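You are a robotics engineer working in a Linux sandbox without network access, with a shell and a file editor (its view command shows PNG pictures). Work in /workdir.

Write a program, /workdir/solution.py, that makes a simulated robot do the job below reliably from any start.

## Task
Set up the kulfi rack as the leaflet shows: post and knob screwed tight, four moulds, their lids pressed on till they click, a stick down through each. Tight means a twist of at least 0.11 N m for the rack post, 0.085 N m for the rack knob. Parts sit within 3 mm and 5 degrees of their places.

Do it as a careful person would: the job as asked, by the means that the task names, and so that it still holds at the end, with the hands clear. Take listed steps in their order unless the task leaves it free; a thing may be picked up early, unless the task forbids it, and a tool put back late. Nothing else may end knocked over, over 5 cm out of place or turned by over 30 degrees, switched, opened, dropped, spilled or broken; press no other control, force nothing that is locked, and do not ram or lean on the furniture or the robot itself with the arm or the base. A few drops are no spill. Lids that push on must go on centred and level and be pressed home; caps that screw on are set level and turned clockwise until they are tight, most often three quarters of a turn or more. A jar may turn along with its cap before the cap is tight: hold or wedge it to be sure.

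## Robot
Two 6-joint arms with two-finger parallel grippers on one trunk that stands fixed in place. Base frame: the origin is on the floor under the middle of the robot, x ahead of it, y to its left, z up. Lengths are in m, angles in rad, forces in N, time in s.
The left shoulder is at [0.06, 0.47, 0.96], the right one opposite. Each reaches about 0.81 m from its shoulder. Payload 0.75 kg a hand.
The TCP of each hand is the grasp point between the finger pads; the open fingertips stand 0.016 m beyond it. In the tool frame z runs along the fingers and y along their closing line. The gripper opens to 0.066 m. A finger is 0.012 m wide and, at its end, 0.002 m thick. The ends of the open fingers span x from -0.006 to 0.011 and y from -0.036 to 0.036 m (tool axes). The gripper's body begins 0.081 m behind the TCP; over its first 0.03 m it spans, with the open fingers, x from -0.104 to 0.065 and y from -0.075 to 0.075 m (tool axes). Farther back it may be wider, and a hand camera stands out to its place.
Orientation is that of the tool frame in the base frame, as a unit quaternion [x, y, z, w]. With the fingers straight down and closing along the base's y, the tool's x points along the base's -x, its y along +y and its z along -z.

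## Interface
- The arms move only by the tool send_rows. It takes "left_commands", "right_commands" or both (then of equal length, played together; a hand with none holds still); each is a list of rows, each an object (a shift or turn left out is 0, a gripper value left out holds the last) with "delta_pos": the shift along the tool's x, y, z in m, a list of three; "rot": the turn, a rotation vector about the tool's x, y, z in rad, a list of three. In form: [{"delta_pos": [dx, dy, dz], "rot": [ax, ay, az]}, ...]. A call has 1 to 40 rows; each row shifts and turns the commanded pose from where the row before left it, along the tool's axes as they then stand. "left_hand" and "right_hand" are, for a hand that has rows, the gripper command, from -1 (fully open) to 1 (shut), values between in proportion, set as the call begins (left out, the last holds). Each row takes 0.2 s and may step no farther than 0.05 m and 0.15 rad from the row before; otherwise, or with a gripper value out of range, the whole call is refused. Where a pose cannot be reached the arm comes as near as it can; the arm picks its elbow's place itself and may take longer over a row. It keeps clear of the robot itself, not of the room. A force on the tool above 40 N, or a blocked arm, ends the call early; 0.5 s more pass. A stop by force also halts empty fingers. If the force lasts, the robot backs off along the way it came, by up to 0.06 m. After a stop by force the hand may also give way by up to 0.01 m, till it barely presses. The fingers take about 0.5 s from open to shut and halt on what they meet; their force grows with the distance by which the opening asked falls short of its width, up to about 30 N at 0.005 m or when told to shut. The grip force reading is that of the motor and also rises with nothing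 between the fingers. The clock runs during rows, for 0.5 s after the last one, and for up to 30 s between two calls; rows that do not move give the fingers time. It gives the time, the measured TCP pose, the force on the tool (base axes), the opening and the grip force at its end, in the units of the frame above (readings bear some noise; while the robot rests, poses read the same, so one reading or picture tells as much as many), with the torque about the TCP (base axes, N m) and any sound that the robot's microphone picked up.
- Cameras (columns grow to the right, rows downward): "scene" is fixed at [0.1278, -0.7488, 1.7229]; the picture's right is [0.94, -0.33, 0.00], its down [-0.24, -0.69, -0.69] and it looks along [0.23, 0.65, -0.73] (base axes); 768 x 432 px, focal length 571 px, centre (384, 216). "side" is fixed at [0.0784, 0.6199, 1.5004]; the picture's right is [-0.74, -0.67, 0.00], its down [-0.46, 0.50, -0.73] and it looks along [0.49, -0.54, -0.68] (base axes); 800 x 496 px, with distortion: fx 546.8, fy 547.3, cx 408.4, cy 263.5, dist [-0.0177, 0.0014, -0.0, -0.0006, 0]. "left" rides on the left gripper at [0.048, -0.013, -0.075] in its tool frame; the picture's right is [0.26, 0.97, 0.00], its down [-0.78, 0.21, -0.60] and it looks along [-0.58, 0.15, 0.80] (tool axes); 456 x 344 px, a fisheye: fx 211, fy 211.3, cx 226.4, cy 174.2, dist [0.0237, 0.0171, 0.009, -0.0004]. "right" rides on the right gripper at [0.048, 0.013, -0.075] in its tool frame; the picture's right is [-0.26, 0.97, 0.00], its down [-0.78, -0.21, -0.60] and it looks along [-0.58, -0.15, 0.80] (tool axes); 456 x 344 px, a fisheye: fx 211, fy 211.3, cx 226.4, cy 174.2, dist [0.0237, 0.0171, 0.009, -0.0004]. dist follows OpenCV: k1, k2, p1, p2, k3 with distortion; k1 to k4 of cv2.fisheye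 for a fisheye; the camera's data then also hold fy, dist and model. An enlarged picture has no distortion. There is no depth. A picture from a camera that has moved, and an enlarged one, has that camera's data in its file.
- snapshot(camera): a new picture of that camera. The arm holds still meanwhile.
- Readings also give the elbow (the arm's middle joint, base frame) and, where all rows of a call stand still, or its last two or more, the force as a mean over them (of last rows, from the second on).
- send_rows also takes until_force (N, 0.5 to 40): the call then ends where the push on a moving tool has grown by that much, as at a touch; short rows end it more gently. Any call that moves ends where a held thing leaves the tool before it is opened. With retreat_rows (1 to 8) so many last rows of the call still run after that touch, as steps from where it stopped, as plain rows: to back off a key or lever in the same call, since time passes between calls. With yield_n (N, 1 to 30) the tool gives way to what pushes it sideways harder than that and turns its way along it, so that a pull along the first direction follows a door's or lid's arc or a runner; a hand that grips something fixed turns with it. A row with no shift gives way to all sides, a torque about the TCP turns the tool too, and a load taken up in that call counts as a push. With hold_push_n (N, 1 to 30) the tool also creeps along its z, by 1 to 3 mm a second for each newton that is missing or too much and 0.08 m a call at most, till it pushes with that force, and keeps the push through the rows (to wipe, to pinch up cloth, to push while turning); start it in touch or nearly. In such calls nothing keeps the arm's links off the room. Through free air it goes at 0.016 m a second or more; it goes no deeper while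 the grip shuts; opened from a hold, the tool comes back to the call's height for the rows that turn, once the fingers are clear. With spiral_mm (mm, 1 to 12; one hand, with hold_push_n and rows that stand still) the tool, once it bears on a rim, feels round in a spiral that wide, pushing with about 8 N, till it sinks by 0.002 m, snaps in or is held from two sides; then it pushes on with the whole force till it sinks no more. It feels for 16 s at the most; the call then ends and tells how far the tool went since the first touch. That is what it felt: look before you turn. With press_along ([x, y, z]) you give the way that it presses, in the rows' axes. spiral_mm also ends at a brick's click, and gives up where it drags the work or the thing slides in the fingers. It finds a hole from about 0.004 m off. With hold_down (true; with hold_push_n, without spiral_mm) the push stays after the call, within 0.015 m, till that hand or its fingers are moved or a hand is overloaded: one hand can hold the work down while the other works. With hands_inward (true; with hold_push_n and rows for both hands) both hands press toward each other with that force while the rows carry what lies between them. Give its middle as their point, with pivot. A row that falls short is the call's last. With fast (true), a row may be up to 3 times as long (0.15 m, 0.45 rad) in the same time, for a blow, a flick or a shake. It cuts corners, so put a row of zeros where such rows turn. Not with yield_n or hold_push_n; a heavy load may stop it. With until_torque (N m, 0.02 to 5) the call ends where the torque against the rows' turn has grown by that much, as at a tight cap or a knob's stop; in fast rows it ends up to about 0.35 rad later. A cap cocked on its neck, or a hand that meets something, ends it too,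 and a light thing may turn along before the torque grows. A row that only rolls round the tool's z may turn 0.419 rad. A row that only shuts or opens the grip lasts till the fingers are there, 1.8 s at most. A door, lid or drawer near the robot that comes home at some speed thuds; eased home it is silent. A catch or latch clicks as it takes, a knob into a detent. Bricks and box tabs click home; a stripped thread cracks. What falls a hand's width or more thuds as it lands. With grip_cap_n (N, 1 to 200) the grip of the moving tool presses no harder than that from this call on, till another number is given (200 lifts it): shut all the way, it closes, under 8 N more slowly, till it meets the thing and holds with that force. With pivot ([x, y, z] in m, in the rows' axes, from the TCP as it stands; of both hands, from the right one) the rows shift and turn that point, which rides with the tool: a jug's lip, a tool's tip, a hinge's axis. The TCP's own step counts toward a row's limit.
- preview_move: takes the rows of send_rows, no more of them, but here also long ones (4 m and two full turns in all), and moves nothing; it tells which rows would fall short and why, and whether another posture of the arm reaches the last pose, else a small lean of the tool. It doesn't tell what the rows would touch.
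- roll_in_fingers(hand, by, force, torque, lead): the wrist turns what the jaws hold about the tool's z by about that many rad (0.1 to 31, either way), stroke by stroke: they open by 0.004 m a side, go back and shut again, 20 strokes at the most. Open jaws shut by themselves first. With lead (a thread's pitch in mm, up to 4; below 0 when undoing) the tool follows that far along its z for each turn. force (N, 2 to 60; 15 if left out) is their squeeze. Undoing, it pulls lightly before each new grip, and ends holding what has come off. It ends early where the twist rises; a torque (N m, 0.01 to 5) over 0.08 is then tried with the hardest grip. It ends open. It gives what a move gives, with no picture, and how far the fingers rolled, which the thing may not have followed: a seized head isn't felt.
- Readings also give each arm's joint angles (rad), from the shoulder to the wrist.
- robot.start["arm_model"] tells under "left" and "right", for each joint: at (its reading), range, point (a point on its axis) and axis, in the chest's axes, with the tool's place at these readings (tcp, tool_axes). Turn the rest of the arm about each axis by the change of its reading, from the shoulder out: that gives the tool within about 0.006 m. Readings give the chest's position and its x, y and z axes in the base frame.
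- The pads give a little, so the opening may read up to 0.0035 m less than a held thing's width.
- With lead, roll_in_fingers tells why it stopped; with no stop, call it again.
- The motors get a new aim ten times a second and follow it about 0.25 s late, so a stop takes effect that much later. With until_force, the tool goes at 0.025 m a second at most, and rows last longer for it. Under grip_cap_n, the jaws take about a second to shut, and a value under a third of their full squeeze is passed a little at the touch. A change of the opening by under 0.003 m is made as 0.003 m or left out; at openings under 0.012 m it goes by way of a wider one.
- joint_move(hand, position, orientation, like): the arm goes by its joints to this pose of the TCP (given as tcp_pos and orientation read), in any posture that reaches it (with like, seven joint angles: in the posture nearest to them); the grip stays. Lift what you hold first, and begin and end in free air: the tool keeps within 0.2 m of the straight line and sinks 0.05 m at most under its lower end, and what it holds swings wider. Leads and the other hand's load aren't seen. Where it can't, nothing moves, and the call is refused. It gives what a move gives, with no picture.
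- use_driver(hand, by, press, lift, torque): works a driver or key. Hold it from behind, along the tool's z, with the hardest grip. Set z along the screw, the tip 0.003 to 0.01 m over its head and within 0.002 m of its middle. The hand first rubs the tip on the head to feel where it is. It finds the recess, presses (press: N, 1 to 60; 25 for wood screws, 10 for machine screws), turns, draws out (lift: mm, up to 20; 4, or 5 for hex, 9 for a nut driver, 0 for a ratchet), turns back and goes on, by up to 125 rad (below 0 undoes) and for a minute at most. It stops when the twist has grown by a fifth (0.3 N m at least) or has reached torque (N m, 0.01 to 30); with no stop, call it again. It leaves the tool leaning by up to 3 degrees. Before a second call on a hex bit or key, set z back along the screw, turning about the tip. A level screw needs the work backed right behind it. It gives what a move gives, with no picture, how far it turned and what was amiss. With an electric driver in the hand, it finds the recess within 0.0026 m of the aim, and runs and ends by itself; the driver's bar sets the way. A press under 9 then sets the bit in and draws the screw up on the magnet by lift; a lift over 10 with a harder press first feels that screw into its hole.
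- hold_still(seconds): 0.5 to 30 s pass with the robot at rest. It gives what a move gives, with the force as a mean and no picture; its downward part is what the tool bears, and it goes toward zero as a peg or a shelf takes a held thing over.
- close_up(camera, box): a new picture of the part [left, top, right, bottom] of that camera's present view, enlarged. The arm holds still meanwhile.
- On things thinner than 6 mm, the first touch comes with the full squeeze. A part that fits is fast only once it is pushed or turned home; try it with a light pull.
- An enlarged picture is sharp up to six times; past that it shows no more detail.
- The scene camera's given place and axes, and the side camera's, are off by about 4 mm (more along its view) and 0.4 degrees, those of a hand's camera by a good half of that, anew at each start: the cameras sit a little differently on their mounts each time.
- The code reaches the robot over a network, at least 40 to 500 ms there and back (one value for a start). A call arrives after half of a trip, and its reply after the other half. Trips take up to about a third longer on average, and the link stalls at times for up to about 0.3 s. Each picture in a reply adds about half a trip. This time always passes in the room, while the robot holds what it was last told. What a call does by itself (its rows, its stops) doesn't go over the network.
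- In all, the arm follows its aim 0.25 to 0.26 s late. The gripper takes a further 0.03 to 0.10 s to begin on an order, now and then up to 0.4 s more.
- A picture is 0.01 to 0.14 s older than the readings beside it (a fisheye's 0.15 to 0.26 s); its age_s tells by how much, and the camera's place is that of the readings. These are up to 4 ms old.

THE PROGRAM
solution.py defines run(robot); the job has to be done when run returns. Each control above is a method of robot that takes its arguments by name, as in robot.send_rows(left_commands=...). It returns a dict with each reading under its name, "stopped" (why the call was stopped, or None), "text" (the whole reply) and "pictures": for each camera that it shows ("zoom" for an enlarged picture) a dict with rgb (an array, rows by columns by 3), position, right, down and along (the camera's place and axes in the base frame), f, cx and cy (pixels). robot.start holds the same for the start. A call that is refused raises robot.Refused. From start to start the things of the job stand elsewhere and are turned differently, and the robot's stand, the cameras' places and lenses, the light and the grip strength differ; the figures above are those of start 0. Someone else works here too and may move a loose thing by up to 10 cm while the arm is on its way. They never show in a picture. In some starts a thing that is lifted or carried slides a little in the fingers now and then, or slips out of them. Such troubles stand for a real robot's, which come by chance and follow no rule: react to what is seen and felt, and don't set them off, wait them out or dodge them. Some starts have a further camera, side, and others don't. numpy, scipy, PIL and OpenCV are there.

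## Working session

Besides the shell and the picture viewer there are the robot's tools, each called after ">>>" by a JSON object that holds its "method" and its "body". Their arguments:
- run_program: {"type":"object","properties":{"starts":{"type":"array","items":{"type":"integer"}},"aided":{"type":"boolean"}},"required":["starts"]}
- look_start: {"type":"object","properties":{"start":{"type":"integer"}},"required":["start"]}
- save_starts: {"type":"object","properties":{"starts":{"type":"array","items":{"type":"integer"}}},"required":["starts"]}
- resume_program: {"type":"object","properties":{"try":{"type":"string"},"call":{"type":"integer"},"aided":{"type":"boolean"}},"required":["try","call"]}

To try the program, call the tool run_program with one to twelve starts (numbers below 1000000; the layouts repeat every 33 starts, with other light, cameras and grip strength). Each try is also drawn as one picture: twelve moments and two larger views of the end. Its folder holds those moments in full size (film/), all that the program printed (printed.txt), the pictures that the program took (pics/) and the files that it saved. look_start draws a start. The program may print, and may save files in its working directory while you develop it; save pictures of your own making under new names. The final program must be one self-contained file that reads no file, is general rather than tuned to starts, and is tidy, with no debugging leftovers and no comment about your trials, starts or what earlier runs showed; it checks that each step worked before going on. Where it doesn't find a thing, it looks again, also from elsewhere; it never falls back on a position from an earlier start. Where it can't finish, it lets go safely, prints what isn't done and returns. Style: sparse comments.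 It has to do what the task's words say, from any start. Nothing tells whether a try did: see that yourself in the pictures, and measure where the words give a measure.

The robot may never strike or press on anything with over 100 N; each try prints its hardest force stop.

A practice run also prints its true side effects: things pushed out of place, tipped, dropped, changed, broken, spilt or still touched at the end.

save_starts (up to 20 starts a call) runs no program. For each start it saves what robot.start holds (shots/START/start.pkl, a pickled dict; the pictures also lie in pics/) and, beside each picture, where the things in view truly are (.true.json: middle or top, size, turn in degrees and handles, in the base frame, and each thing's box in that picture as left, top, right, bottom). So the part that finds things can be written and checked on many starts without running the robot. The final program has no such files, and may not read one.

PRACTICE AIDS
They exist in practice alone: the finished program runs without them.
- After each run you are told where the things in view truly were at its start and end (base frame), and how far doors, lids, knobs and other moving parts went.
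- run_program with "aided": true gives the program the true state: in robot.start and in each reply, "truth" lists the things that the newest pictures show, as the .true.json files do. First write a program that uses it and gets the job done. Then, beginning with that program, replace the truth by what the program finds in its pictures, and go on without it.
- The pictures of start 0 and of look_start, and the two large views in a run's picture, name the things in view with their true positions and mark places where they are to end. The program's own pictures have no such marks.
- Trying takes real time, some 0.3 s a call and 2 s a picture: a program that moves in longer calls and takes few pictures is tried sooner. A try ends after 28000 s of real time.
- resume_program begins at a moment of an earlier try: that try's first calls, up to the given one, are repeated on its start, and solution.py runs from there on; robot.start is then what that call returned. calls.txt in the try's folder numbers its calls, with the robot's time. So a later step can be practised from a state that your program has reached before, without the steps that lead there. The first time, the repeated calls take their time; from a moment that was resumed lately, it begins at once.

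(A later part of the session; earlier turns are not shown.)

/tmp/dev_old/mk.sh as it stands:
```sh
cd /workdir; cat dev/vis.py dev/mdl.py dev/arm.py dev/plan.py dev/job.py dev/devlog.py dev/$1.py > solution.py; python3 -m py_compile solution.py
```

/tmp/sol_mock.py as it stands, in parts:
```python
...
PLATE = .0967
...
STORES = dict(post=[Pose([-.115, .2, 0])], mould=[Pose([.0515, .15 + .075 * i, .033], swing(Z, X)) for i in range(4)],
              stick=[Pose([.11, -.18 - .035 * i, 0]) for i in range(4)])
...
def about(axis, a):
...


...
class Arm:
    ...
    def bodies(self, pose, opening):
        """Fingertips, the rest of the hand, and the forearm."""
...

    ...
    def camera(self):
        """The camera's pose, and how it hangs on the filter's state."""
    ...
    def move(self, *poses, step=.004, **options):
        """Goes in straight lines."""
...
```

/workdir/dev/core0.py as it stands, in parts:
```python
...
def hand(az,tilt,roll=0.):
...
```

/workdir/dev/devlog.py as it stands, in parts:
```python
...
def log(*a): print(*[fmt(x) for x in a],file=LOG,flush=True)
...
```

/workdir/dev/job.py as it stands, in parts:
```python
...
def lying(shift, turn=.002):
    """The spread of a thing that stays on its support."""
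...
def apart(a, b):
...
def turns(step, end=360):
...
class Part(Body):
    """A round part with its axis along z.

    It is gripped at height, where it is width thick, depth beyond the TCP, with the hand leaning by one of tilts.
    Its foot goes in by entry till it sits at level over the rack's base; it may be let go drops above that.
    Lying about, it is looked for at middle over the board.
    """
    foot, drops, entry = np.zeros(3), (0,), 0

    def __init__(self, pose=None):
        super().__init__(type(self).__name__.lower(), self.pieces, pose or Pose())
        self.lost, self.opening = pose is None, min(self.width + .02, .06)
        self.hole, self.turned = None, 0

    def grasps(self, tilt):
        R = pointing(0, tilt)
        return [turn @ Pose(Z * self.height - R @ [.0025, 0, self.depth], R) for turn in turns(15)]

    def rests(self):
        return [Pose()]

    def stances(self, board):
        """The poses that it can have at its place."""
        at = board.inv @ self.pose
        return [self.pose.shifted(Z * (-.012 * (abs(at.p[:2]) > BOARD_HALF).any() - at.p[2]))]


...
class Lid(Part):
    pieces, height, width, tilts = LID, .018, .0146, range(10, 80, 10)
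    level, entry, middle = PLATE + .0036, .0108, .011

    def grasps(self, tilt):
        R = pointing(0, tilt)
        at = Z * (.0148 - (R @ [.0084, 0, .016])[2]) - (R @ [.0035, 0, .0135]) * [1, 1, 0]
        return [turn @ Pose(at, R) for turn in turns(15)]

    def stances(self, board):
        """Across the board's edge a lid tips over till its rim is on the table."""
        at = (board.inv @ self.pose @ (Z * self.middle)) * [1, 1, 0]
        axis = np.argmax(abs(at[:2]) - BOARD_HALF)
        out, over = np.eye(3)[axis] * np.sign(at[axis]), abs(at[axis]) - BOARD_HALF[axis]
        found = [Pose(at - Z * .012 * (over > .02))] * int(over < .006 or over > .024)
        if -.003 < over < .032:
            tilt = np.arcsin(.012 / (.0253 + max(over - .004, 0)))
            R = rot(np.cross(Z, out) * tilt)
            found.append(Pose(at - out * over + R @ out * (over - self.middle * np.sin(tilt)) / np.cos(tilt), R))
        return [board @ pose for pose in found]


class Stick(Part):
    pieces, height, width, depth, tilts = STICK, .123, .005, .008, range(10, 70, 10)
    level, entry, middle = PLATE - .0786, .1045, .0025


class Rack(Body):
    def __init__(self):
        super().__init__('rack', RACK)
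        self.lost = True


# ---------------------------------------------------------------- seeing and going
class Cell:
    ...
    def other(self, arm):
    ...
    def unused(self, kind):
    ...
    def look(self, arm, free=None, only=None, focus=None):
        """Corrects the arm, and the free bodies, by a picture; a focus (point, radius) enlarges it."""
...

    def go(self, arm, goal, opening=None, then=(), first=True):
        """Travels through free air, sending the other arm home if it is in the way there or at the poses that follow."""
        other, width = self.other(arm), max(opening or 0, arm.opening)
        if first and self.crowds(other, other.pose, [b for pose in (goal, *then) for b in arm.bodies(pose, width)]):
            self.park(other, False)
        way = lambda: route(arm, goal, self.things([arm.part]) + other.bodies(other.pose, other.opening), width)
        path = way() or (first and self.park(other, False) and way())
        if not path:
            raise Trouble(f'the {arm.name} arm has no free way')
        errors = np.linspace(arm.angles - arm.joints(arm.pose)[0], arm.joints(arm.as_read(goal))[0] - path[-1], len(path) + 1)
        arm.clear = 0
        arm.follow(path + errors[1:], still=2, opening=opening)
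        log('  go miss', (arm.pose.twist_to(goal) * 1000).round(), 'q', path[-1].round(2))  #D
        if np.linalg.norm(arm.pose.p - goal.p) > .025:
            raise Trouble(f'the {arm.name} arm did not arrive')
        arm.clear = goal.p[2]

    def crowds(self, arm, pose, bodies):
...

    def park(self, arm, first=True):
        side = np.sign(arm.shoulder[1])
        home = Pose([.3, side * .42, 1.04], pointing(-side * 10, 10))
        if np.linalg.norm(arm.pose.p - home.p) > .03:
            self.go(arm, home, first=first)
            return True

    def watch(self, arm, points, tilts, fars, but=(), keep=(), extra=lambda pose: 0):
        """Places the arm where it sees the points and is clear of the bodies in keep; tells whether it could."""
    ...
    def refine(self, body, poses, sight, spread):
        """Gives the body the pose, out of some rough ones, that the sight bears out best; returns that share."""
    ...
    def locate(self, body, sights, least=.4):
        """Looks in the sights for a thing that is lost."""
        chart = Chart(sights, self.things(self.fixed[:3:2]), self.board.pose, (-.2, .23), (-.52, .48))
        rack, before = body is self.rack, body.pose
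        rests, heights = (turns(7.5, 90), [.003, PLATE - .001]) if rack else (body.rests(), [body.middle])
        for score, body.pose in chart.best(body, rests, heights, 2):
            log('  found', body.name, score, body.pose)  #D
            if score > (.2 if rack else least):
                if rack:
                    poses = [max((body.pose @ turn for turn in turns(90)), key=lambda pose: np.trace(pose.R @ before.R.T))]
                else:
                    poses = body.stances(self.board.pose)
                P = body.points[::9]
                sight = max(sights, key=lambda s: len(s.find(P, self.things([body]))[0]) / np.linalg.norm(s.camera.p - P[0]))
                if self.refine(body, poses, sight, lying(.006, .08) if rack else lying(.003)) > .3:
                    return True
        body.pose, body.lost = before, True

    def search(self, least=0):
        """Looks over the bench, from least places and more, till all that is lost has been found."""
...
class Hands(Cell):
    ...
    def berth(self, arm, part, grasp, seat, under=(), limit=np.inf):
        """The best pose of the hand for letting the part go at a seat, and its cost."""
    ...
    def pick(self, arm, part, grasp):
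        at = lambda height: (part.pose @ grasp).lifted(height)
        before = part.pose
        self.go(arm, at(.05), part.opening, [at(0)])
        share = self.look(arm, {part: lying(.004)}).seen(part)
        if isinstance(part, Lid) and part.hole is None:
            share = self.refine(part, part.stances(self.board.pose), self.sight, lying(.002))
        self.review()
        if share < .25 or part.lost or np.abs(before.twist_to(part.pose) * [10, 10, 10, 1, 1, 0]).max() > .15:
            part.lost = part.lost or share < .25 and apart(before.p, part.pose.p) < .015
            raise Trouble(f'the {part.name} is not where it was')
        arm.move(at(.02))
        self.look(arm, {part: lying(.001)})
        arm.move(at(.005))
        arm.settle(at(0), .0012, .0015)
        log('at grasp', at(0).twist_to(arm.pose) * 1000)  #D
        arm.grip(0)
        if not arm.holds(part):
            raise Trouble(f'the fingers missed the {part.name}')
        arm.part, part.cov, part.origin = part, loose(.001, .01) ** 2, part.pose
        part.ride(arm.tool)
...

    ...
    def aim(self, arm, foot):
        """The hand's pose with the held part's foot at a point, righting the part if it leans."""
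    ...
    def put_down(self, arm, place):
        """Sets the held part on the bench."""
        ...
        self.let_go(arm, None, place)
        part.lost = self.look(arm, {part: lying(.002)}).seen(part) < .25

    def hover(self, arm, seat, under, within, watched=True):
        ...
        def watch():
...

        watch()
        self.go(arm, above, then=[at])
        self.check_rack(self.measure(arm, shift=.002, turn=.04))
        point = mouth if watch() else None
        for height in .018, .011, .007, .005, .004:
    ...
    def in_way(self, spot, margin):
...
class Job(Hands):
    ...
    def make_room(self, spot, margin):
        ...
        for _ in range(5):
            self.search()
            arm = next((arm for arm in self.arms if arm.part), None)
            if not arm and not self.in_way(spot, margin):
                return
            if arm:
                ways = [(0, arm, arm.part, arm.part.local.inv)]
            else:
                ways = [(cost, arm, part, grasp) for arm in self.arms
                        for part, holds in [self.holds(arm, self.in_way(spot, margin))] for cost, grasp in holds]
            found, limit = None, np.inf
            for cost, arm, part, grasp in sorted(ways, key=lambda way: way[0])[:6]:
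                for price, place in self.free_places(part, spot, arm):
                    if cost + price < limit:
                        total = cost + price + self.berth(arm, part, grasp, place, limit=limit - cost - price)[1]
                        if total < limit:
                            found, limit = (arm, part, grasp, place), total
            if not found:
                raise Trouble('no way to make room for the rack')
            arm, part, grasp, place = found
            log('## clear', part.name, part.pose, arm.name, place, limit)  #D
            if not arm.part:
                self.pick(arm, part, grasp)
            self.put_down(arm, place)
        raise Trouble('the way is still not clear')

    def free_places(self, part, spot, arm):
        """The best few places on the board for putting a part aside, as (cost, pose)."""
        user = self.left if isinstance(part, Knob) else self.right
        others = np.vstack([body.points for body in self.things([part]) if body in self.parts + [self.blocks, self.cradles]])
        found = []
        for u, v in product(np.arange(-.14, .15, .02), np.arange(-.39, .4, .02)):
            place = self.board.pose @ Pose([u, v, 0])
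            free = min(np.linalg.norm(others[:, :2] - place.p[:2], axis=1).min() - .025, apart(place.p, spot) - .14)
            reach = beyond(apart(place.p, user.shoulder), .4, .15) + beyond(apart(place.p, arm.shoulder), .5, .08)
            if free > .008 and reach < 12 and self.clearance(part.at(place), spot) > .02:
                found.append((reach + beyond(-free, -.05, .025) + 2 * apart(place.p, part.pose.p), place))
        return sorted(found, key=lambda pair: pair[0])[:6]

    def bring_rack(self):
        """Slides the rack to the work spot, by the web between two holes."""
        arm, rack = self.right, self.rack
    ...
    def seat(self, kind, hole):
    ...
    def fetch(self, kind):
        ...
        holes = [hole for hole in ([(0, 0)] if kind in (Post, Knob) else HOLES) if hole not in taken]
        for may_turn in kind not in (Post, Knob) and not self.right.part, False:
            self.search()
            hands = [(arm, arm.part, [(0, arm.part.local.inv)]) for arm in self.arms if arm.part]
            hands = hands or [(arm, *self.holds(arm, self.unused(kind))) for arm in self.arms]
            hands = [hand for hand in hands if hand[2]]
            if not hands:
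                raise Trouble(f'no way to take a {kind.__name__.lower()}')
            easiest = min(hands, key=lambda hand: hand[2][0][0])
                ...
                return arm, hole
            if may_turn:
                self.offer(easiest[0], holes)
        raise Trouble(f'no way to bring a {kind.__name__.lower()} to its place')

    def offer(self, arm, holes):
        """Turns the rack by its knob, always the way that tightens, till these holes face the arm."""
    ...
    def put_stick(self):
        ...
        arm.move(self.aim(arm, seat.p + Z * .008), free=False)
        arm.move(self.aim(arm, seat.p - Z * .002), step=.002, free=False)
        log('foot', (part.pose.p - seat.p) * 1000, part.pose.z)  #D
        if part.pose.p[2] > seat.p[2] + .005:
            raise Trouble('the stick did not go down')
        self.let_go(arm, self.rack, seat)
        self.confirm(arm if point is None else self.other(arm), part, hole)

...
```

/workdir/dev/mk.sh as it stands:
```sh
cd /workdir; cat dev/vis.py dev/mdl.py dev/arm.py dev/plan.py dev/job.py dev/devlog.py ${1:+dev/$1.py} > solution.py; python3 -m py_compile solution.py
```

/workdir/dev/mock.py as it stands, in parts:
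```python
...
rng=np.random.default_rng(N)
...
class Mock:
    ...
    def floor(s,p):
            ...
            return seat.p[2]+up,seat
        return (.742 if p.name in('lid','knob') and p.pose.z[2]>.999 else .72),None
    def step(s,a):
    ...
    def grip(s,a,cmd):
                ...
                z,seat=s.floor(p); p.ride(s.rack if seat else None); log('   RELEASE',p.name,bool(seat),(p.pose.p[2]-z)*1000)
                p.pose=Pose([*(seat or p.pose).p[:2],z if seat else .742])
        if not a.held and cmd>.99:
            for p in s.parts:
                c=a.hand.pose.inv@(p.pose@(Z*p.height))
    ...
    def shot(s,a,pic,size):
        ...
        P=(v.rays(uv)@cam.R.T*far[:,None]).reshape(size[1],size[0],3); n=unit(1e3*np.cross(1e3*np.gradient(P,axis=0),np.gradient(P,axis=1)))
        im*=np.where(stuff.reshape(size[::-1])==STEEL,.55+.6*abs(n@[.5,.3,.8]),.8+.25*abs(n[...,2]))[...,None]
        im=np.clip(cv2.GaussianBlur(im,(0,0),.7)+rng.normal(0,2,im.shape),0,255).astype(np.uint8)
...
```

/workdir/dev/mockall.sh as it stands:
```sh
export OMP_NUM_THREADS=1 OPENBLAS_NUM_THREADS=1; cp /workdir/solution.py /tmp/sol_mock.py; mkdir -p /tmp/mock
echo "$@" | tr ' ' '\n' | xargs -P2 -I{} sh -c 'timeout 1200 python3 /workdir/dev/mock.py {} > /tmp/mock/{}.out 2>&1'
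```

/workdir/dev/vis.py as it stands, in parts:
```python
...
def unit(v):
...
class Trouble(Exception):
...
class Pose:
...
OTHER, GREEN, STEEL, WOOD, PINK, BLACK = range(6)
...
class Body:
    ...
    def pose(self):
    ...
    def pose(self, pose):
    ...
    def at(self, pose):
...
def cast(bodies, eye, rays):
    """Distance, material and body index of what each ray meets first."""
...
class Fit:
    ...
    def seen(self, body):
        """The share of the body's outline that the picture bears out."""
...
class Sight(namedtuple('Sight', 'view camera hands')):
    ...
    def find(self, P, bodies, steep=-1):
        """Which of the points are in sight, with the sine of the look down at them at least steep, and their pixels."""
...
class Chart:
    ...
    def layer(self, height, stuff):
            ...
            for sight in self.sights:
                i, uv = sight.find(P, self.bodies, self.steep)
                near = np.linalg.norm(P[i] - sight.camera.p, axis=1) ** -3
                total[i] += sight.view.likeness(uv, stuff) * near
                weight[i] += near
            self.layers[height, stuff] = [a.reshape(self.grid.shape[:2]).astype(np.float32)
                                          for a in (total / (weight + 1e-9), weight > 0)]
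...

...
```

```bash
cd /workdir; pkill -f mockall; pkill -f xargs; pkill -f mock.py; python3 - <<'EOF'
import sys; sys.path.insert(0,'dev'); from ed import sub
sub('vis.py',("""                i, uv = sight.find(P, self.bodies, self.steep)
""","""                i, uv = sight.find(P, self.bodies, self.steep)
                alike = [body for body in self.bodies + sight.hands if body.pieces[0].stuff == stuff]
                new = cast(alike, sight.camera.p, unit(P[i] - sight.camera.p))[2] < 0
                i, uv = i[new], uv[new]
"""))
sub('job.py',
("LID, .018, .0146, range(10, 80, 10)","LID, .018, .0146, range(0, 75, 5)"),
("""    level, entry, middle = PLATE - .0786, .1045, .0025
""","""    level, entry, middle = PLATE - .0786, .1045, .0025

    def stances(self, board):
        \"\"\"In the post's block a stick leans to some side.\"\"\"
        hole = board @ STORES['post'][0]
        if apart(self.pose.p, hole.p) > .015:
            return [self.pose]
        return [hole @ turn @ Pose(-X * .0045, about(1, .29)) for turn in turns(20)] + [hole]
"""),
("""    def go(self, arm, goal, opening=None, then=(), first=True):""","""    def go(self, arm, goal, opening=None, then=(), rank=2):"""),
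("""        if first and self.crowds(other, other.pose, [b for pose in (goal, *then) for b in arm.bodies(pose, width)]):
            self.park(other, False)
""","""        if rank and self.crowds(other, other.pose, [b for pose in (goal, *then) for b in arm.bodies(pose, width)]):
            self.park(other, rank - 1)
"""),
("path = way() or (first and self.park(other, False) and way())","path = way() or (rank and self.park(other, rank - 1) and way())"),
("def park(self, arm, first=True):","def park(self, arm, rank=2):"),("self.go(arm, home, first=first)","self.go(arm, home, rank=rank)"),
("""            if score > (.2 if rack else least):
""","""            if score > (.2 if rack else least) and all(apart(body.pose.p, b.pose.p) > .03 for b in self.unused(type(body)) if not b.lost):
"""),
("""        if isinstance(part, Lid) and part.hole is None:
""","""        if isinstance(part, Lid) and part.hole is None:
"""),
("""        part.lost = self.look(arm, {part: lying(.002)}).seen(part) < .25
""","""        self.look(arm, only=[self.board, self.blocks, self.rack] + self.unused(Lid))
        part.lost = self.refine(part, part.stances(self.board.pose), self.sight, part.doubt) < .25
"""),
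("""        arm.move(at(.005))
        arm.move(at(-.001), step=.002, free=False)
""","""        arm.move(at(.04), at(.005))
        arm.move(at(-.001), step=.002, free=False)
"""),
("    foot, drops, entry = np.zeros(3), (0,), 0\n","    foot, drops, entry, doubt = np.zeros(3), (0,), 0, lying(.002)\n"),
("    level, entry, middle = PLATE - .0786, .1045, .0025\n","    level, entry, middle, doubt = PLATE - .0786, .1045, .0025, np.diag([.002, .002, .0005, .04, .04, .001])\n"),
("share = self.look(arm, {part: lying(.004)}).seen(part)","share = self.look(arm, {part: part.doubt + lying(.002)}).seen(part)"),
("self.look(arm, {part: lying(.001)})","self.look(arm, {part: part.doubt / 2})"),
("""        watch()
        self.go(arm, above, then=[at])
""","""        self.go(arm, above, then=[at])
"""),
("""            self.search()
            arm = next((arm for arm in self.arms if arm.part), None)
            if not arm and not self.in_way(spot, margin):
                return
            if arm:
                ways = [(0, arm, arm.part, arm.part.local.inv)]
            else:
                ways = [(cost, arm, part, grasp) for arm in self.arms
                        for part, holds in [self.holds(arm, self.in_way(spot, margin))] for cost, grasp in holds]
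            found, limit = None, np.inf
            for cost, arm, part, grasp in sorted(ways, key=lambda way: way[0])[:6]:
                for price, place in self.free_places(part, spot, arm):
                    if cost + price < limit:
                        total = cost + price + self.berth(arm, part, grasp, place, limit=limit - cost - price)[1]
                        if total < limit:
                            found, limit = (arm, part, grasp, place), total
            if not found:
                raise Trouble('no way to make room for the rack')
            arm, part, grasp, place = found
            log('## clear', part.name, part.pose, arm.name, place, limit)  #D
            if not arm.part:
                self.pick(arm, part, grasp)
            self.put_down(arm, place)
        raise Trouble('the way is still not clear')

    def free_places(self, part, spot, arm):
        \"\"\"The best few places on the board for putting a part aside, as (cost, pose).\"\"\"
""","""            self.search()
            if not (self.left.part or self.right.part or self.in_way(spot, margin)):
                return
            self.put_aside(self.in_way(spot, margin), spot)
        raise Trouble('the way is still not clear')

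    def choices(self, parts):
        \"\"\"What each arm could best take, or what one holds, as (arm, part, holds).\"\"\"
        found = [(arm, arm.part, [(0, arm.part.local.inv)]) for arm in self.arms if arm.part]
        return found or [choice for choice in [(arm, *self.holds(arm, parts)) for arm in self.arms] if choice[2]]

    def put_aside(self, parts, spot):
        \"\"\"Takes the handiest of the parts, or what is in hand, to a free place.\"\"\"
        ways = [(cost, arm, part, grasp) for arm, part, holds in self.choices(parts) for cost, grasp in holds]
        found, limit = None, np.inf
        for cost, arm, part, grasp in sorted(ways, key=lambda way: way[0])[:8]:
            for price, place in self.free_places(part, spot, arm):
                if cost + price < limit:
                    total = cost + price + self.berth(arm, part, grasp, place, limit=limit - cost - price)[1]
                    if total < limit:
                        found, limit = (arm, part, grasp, place), total
        if not found:
            raise Trouble('no way to put a part aside')
        arm, part, grasp, place = found
        log('## clear', part.name, part.pose, arm.name, place, limit)  #D
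        if not arm.part:
            self.pick(arm, part, grasp)
        self.put_down(arm, place)

    def uncover(self, parts):
        \"\"\"If the sticks hinder taking the parts, moves the worst of them to the post's empty block.\"\"\"
        def cost(stick):
            stick.lost = True
            least = min([holds[0][0] for _, _, holds in self.choices(parts)], default=np.inf)
            stick.lost = False
            return least

        now, sticks = cost(Stick()), self.unused(Stick)
        if now > 3 and sticks and all(apart(stick.pose.p, self.board.pose @ STORES['post'][0].p) > .015 for stick in sticks):
            gains = [now - cost(stick) if cost(stick) < np.inf else 0 for stick in sticks]
            log('uncover', now, gains)  #D
            if max(gains) > 2.5:
                self.put_aside([sticks[np.argmax(gains)]], self.spot)

    def free_places(self, part, spot, arm):
        \"\"\"The best few places on the board for putting a part aside, as (cost, pose).\"\"\"
        if isinstance(part, (Stick, Post)):
            return [(0, self.board.pose @ STORES['post'][0])]
"""),
("""        for may_turn in kind not in (Post, Knob) and not self.right.part, False:
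            self.search()
            hands = [(arm, arm.part, [(0, arm.part.local.inv)]) for arm in self.arms if arm.part]
            hands = hands or [(arm, *self.holds(arm, self.unused(kind))) for arm in self.arms]
            hands = [hand for hand in hands if hand[2]]
            if not hands:
""","""        if any(arm.part and not isinstance(arm.part, kind) for arm in self.arms):
            self.put_aside([], self.spot)
        self.search()
        if kind is Lid:
            self.uncover(self.unused(Lid))
        for may_turn in kind not in (Post, Knob) and not self.right.part, False, False:
            self.search()
            hands = self.choices(self.unused(kind))
            if not hands:
"""),
("""            if may_turn:
                self.offer(easiest[0], holes)
""","""            if kind in (Lid, Knob) and not may_turn or kind is Lid and easiest[2][0][0] > 1 and len(easiest[2]) < 5:
                self.put_aside([easiest[1]], self.spot)
            elif may_turn:
                self.offer(easiest[0], holes)
"""),
("""        arm.move(self.aim(arm, seat.p - Z * .002), step=.002, free=False)
        log('foot', (part.pose.p - seat.p) * 1000, part.pose.z)  #D
        if part.pose.p[2] > seat.p[2] + .005:
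            raise Trouble('the stick did not go down')
""","""        for beyond_seat in .003, .008, .014:
            arm.move(self.aim(arm, seat.p - Z * beyond_seat), step=.002, free=False)
            log('foot', (part.pose.p - seat.p) * 1000, part.pose.z)  #D
            if part.pose.p[2] < seat.p[2] + .0015:
                break
        if part.pose.p[2] > seat.p[2] + .006:
            raise Trouble('the stick did not go down')
"""),
)
sub('mock.py',("""        return (.742 if p.name""","""        if p.name=='stick' and apart(p.pose.p,s.B@STORES['post'][0].p)<.005: return .742,None
        return (.742 if p.name"""),
("""                p.pose=Pose([*(seat or p.pose).p[:2],z if seat else .742])
""","""                p.pose=Pose([*(seat or p.pose).p[:2],z if seat else .742])
                if p.name=='stick' and not seat: p.pose=s.B@STORES['post'][0]@Pose(R=about(2,rng.uniform(0,6)))@Pose(-X*.004,about(1,.27))
"""),
("np.where(stuff.reshape(size[::-1])==STEEL,.55+.6*abs(n@[.5,.3,.8]),.8+.25*abs(n[...,2]))","np.where(stuff.reshape(size[::-1])==STEEL,.55+.6*abs(n@[.5,.3,.8]),.7+.35*abs(n[...,2]))"))
EOF
sh dev/mk.sh; timeout 560 sh dev/mockall.sh 2 9 17 7; for n in 2 9 17 7; do tail -3 /tmp/mock/$n.out | cut -c1-150; grep -E 'TROUBLE|clear|uncover|spin' /tmp/mock/$n/log.txt | cut -c1-110 | uniq; done
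```

```text
Stopped, as the stick did not go down. Not done: stick 1, stick 2, stick 3, stick 4
MOCK 2 placed 10 t 1282 cpu 55 pics 192 hits 8
## clear lid <[392.2 -1.1 742.0] z[-0.0 -0.0 1.0]> right <[446.7 -270.1 742.0] z[0.0 0.0 1.0]> 0.698
## spin 180
uncover inf (0 inf 0 inf)
## clear stick <[576.5 -234.6 742.0] z[0.0 0.0 1.0]> right <[350.1 179.6 742.0] z[0.0 0.0 1.0]> 1.35
TROUBLE the stick did not go in
TROUBLE the stick did not go down
Stopped, as the stick did not go in. Not done: stick 2, stick 3, stick 4
MOCK 9 placed 11 t 1522 cpu 75 pics 285 hits 3
## clear lid <[403.3 -233.0 742.0] z[0.0 -0.0 1.0]> right <[403.6 -343.1 742.0] z[0.0 -0.0 1.0]> 0.22
## clear lid <[398.8 -42.9 742.0] z[0.0 0.0 1.0]> right <[463.7 -423.1 742.0] z[0.0 -0.0 1.0]> 0.776
## spin 90
## spin 265
uncover inf (0 0 0 inf)
## clear stick <[633.7 -458.0 742.0] z[0.0 -0.0 1.0]> right <[408.6 26.9 742.0] z[0.0 -0.0 1.0]> 0.208
TROUBLE the stick is not where it was
TROUBLE the fingers missed the stick
TROUBLE the stick is not where it was
TROUBLE a stick is not to be found
TROUBLE the stick did not go in
TROUBLE the stick did not go down
TROUBLE the stick did not go in
Stopped, as the stick did not go down. Not done: stick 4
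MOCK 17 placed 13 t 1473 cpu 59 pics 239 hits 21
## clear lid <[478.1 -141.4 742.0] z[0.0 -0.0 1.0]> right <[297.2 -288.1 742.0] z[-0.0 -0.0 1.0]> 1.1
## spin 185
TROUBLE the stick did not go in
TROUBLE the stick did not go down
Stopped, as the stick did not go in. Not done: stick 1, stick 2, stick 3, stick 4
MOCK 7 placed 10 t 1259 cpu 64 pics 229 hits 3
## clear lid <[385.3 -43.0 742.0] z[-0.0 -0.0 1.0]> right <[427.5 -296.9 742.0] z[0.0 -0.0 1.0]> 0.517
## clear lid <[363.6 -168.6 742.0] z[0.0 -0.0 1.0]> right <[327.5 -296.6 742.0] z[0.0 -0.0 1.0]> 0.269
TROUBLE the post did not go in
## spin 180
## spin 45
uncover inf (inf inf inf inf)
## clear stick <[577.6 -287.4 742.0] z[0.0 -0.0 1.0]> right <[353.7 93.3 742.0] z[0.0 -0.0 1.0]> 0.438
## clear lid <[642.1 -331.8 742.0] z[0.0 -0.0 1.0]> right <[467.3 -377.0 742.0] z[0.0 -0.0 1.0]> 4.99
TROUBLE the fingers missed the stick
TROUBLE the stick is not where it was
TROUBLE the stick did not go in
```

```bash
cd /workdir; python3 - <<'EOF'
import sys; sys.path.insert(0,'dev'); from ed import sub
sub('job.py',("""            gains = [now - cost(stick) if cost(stick) < np.inf else 0 for stick in sticks]
            log('uncover', now, gains)  #D
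            if max(gains) > 2.5:
                self.put_aside([sticks[np.argmax(gains)]], self.spot)
""","""            stick = min(sticks, key=cost)
            log('uncover', now, cost(stick))  #D
            if cost(stick) + 2.5 < now:
                self.put_aside([stick], self.spot)
"""))
EOF
sh dev/mk.sh
```

```text
(no output)
```

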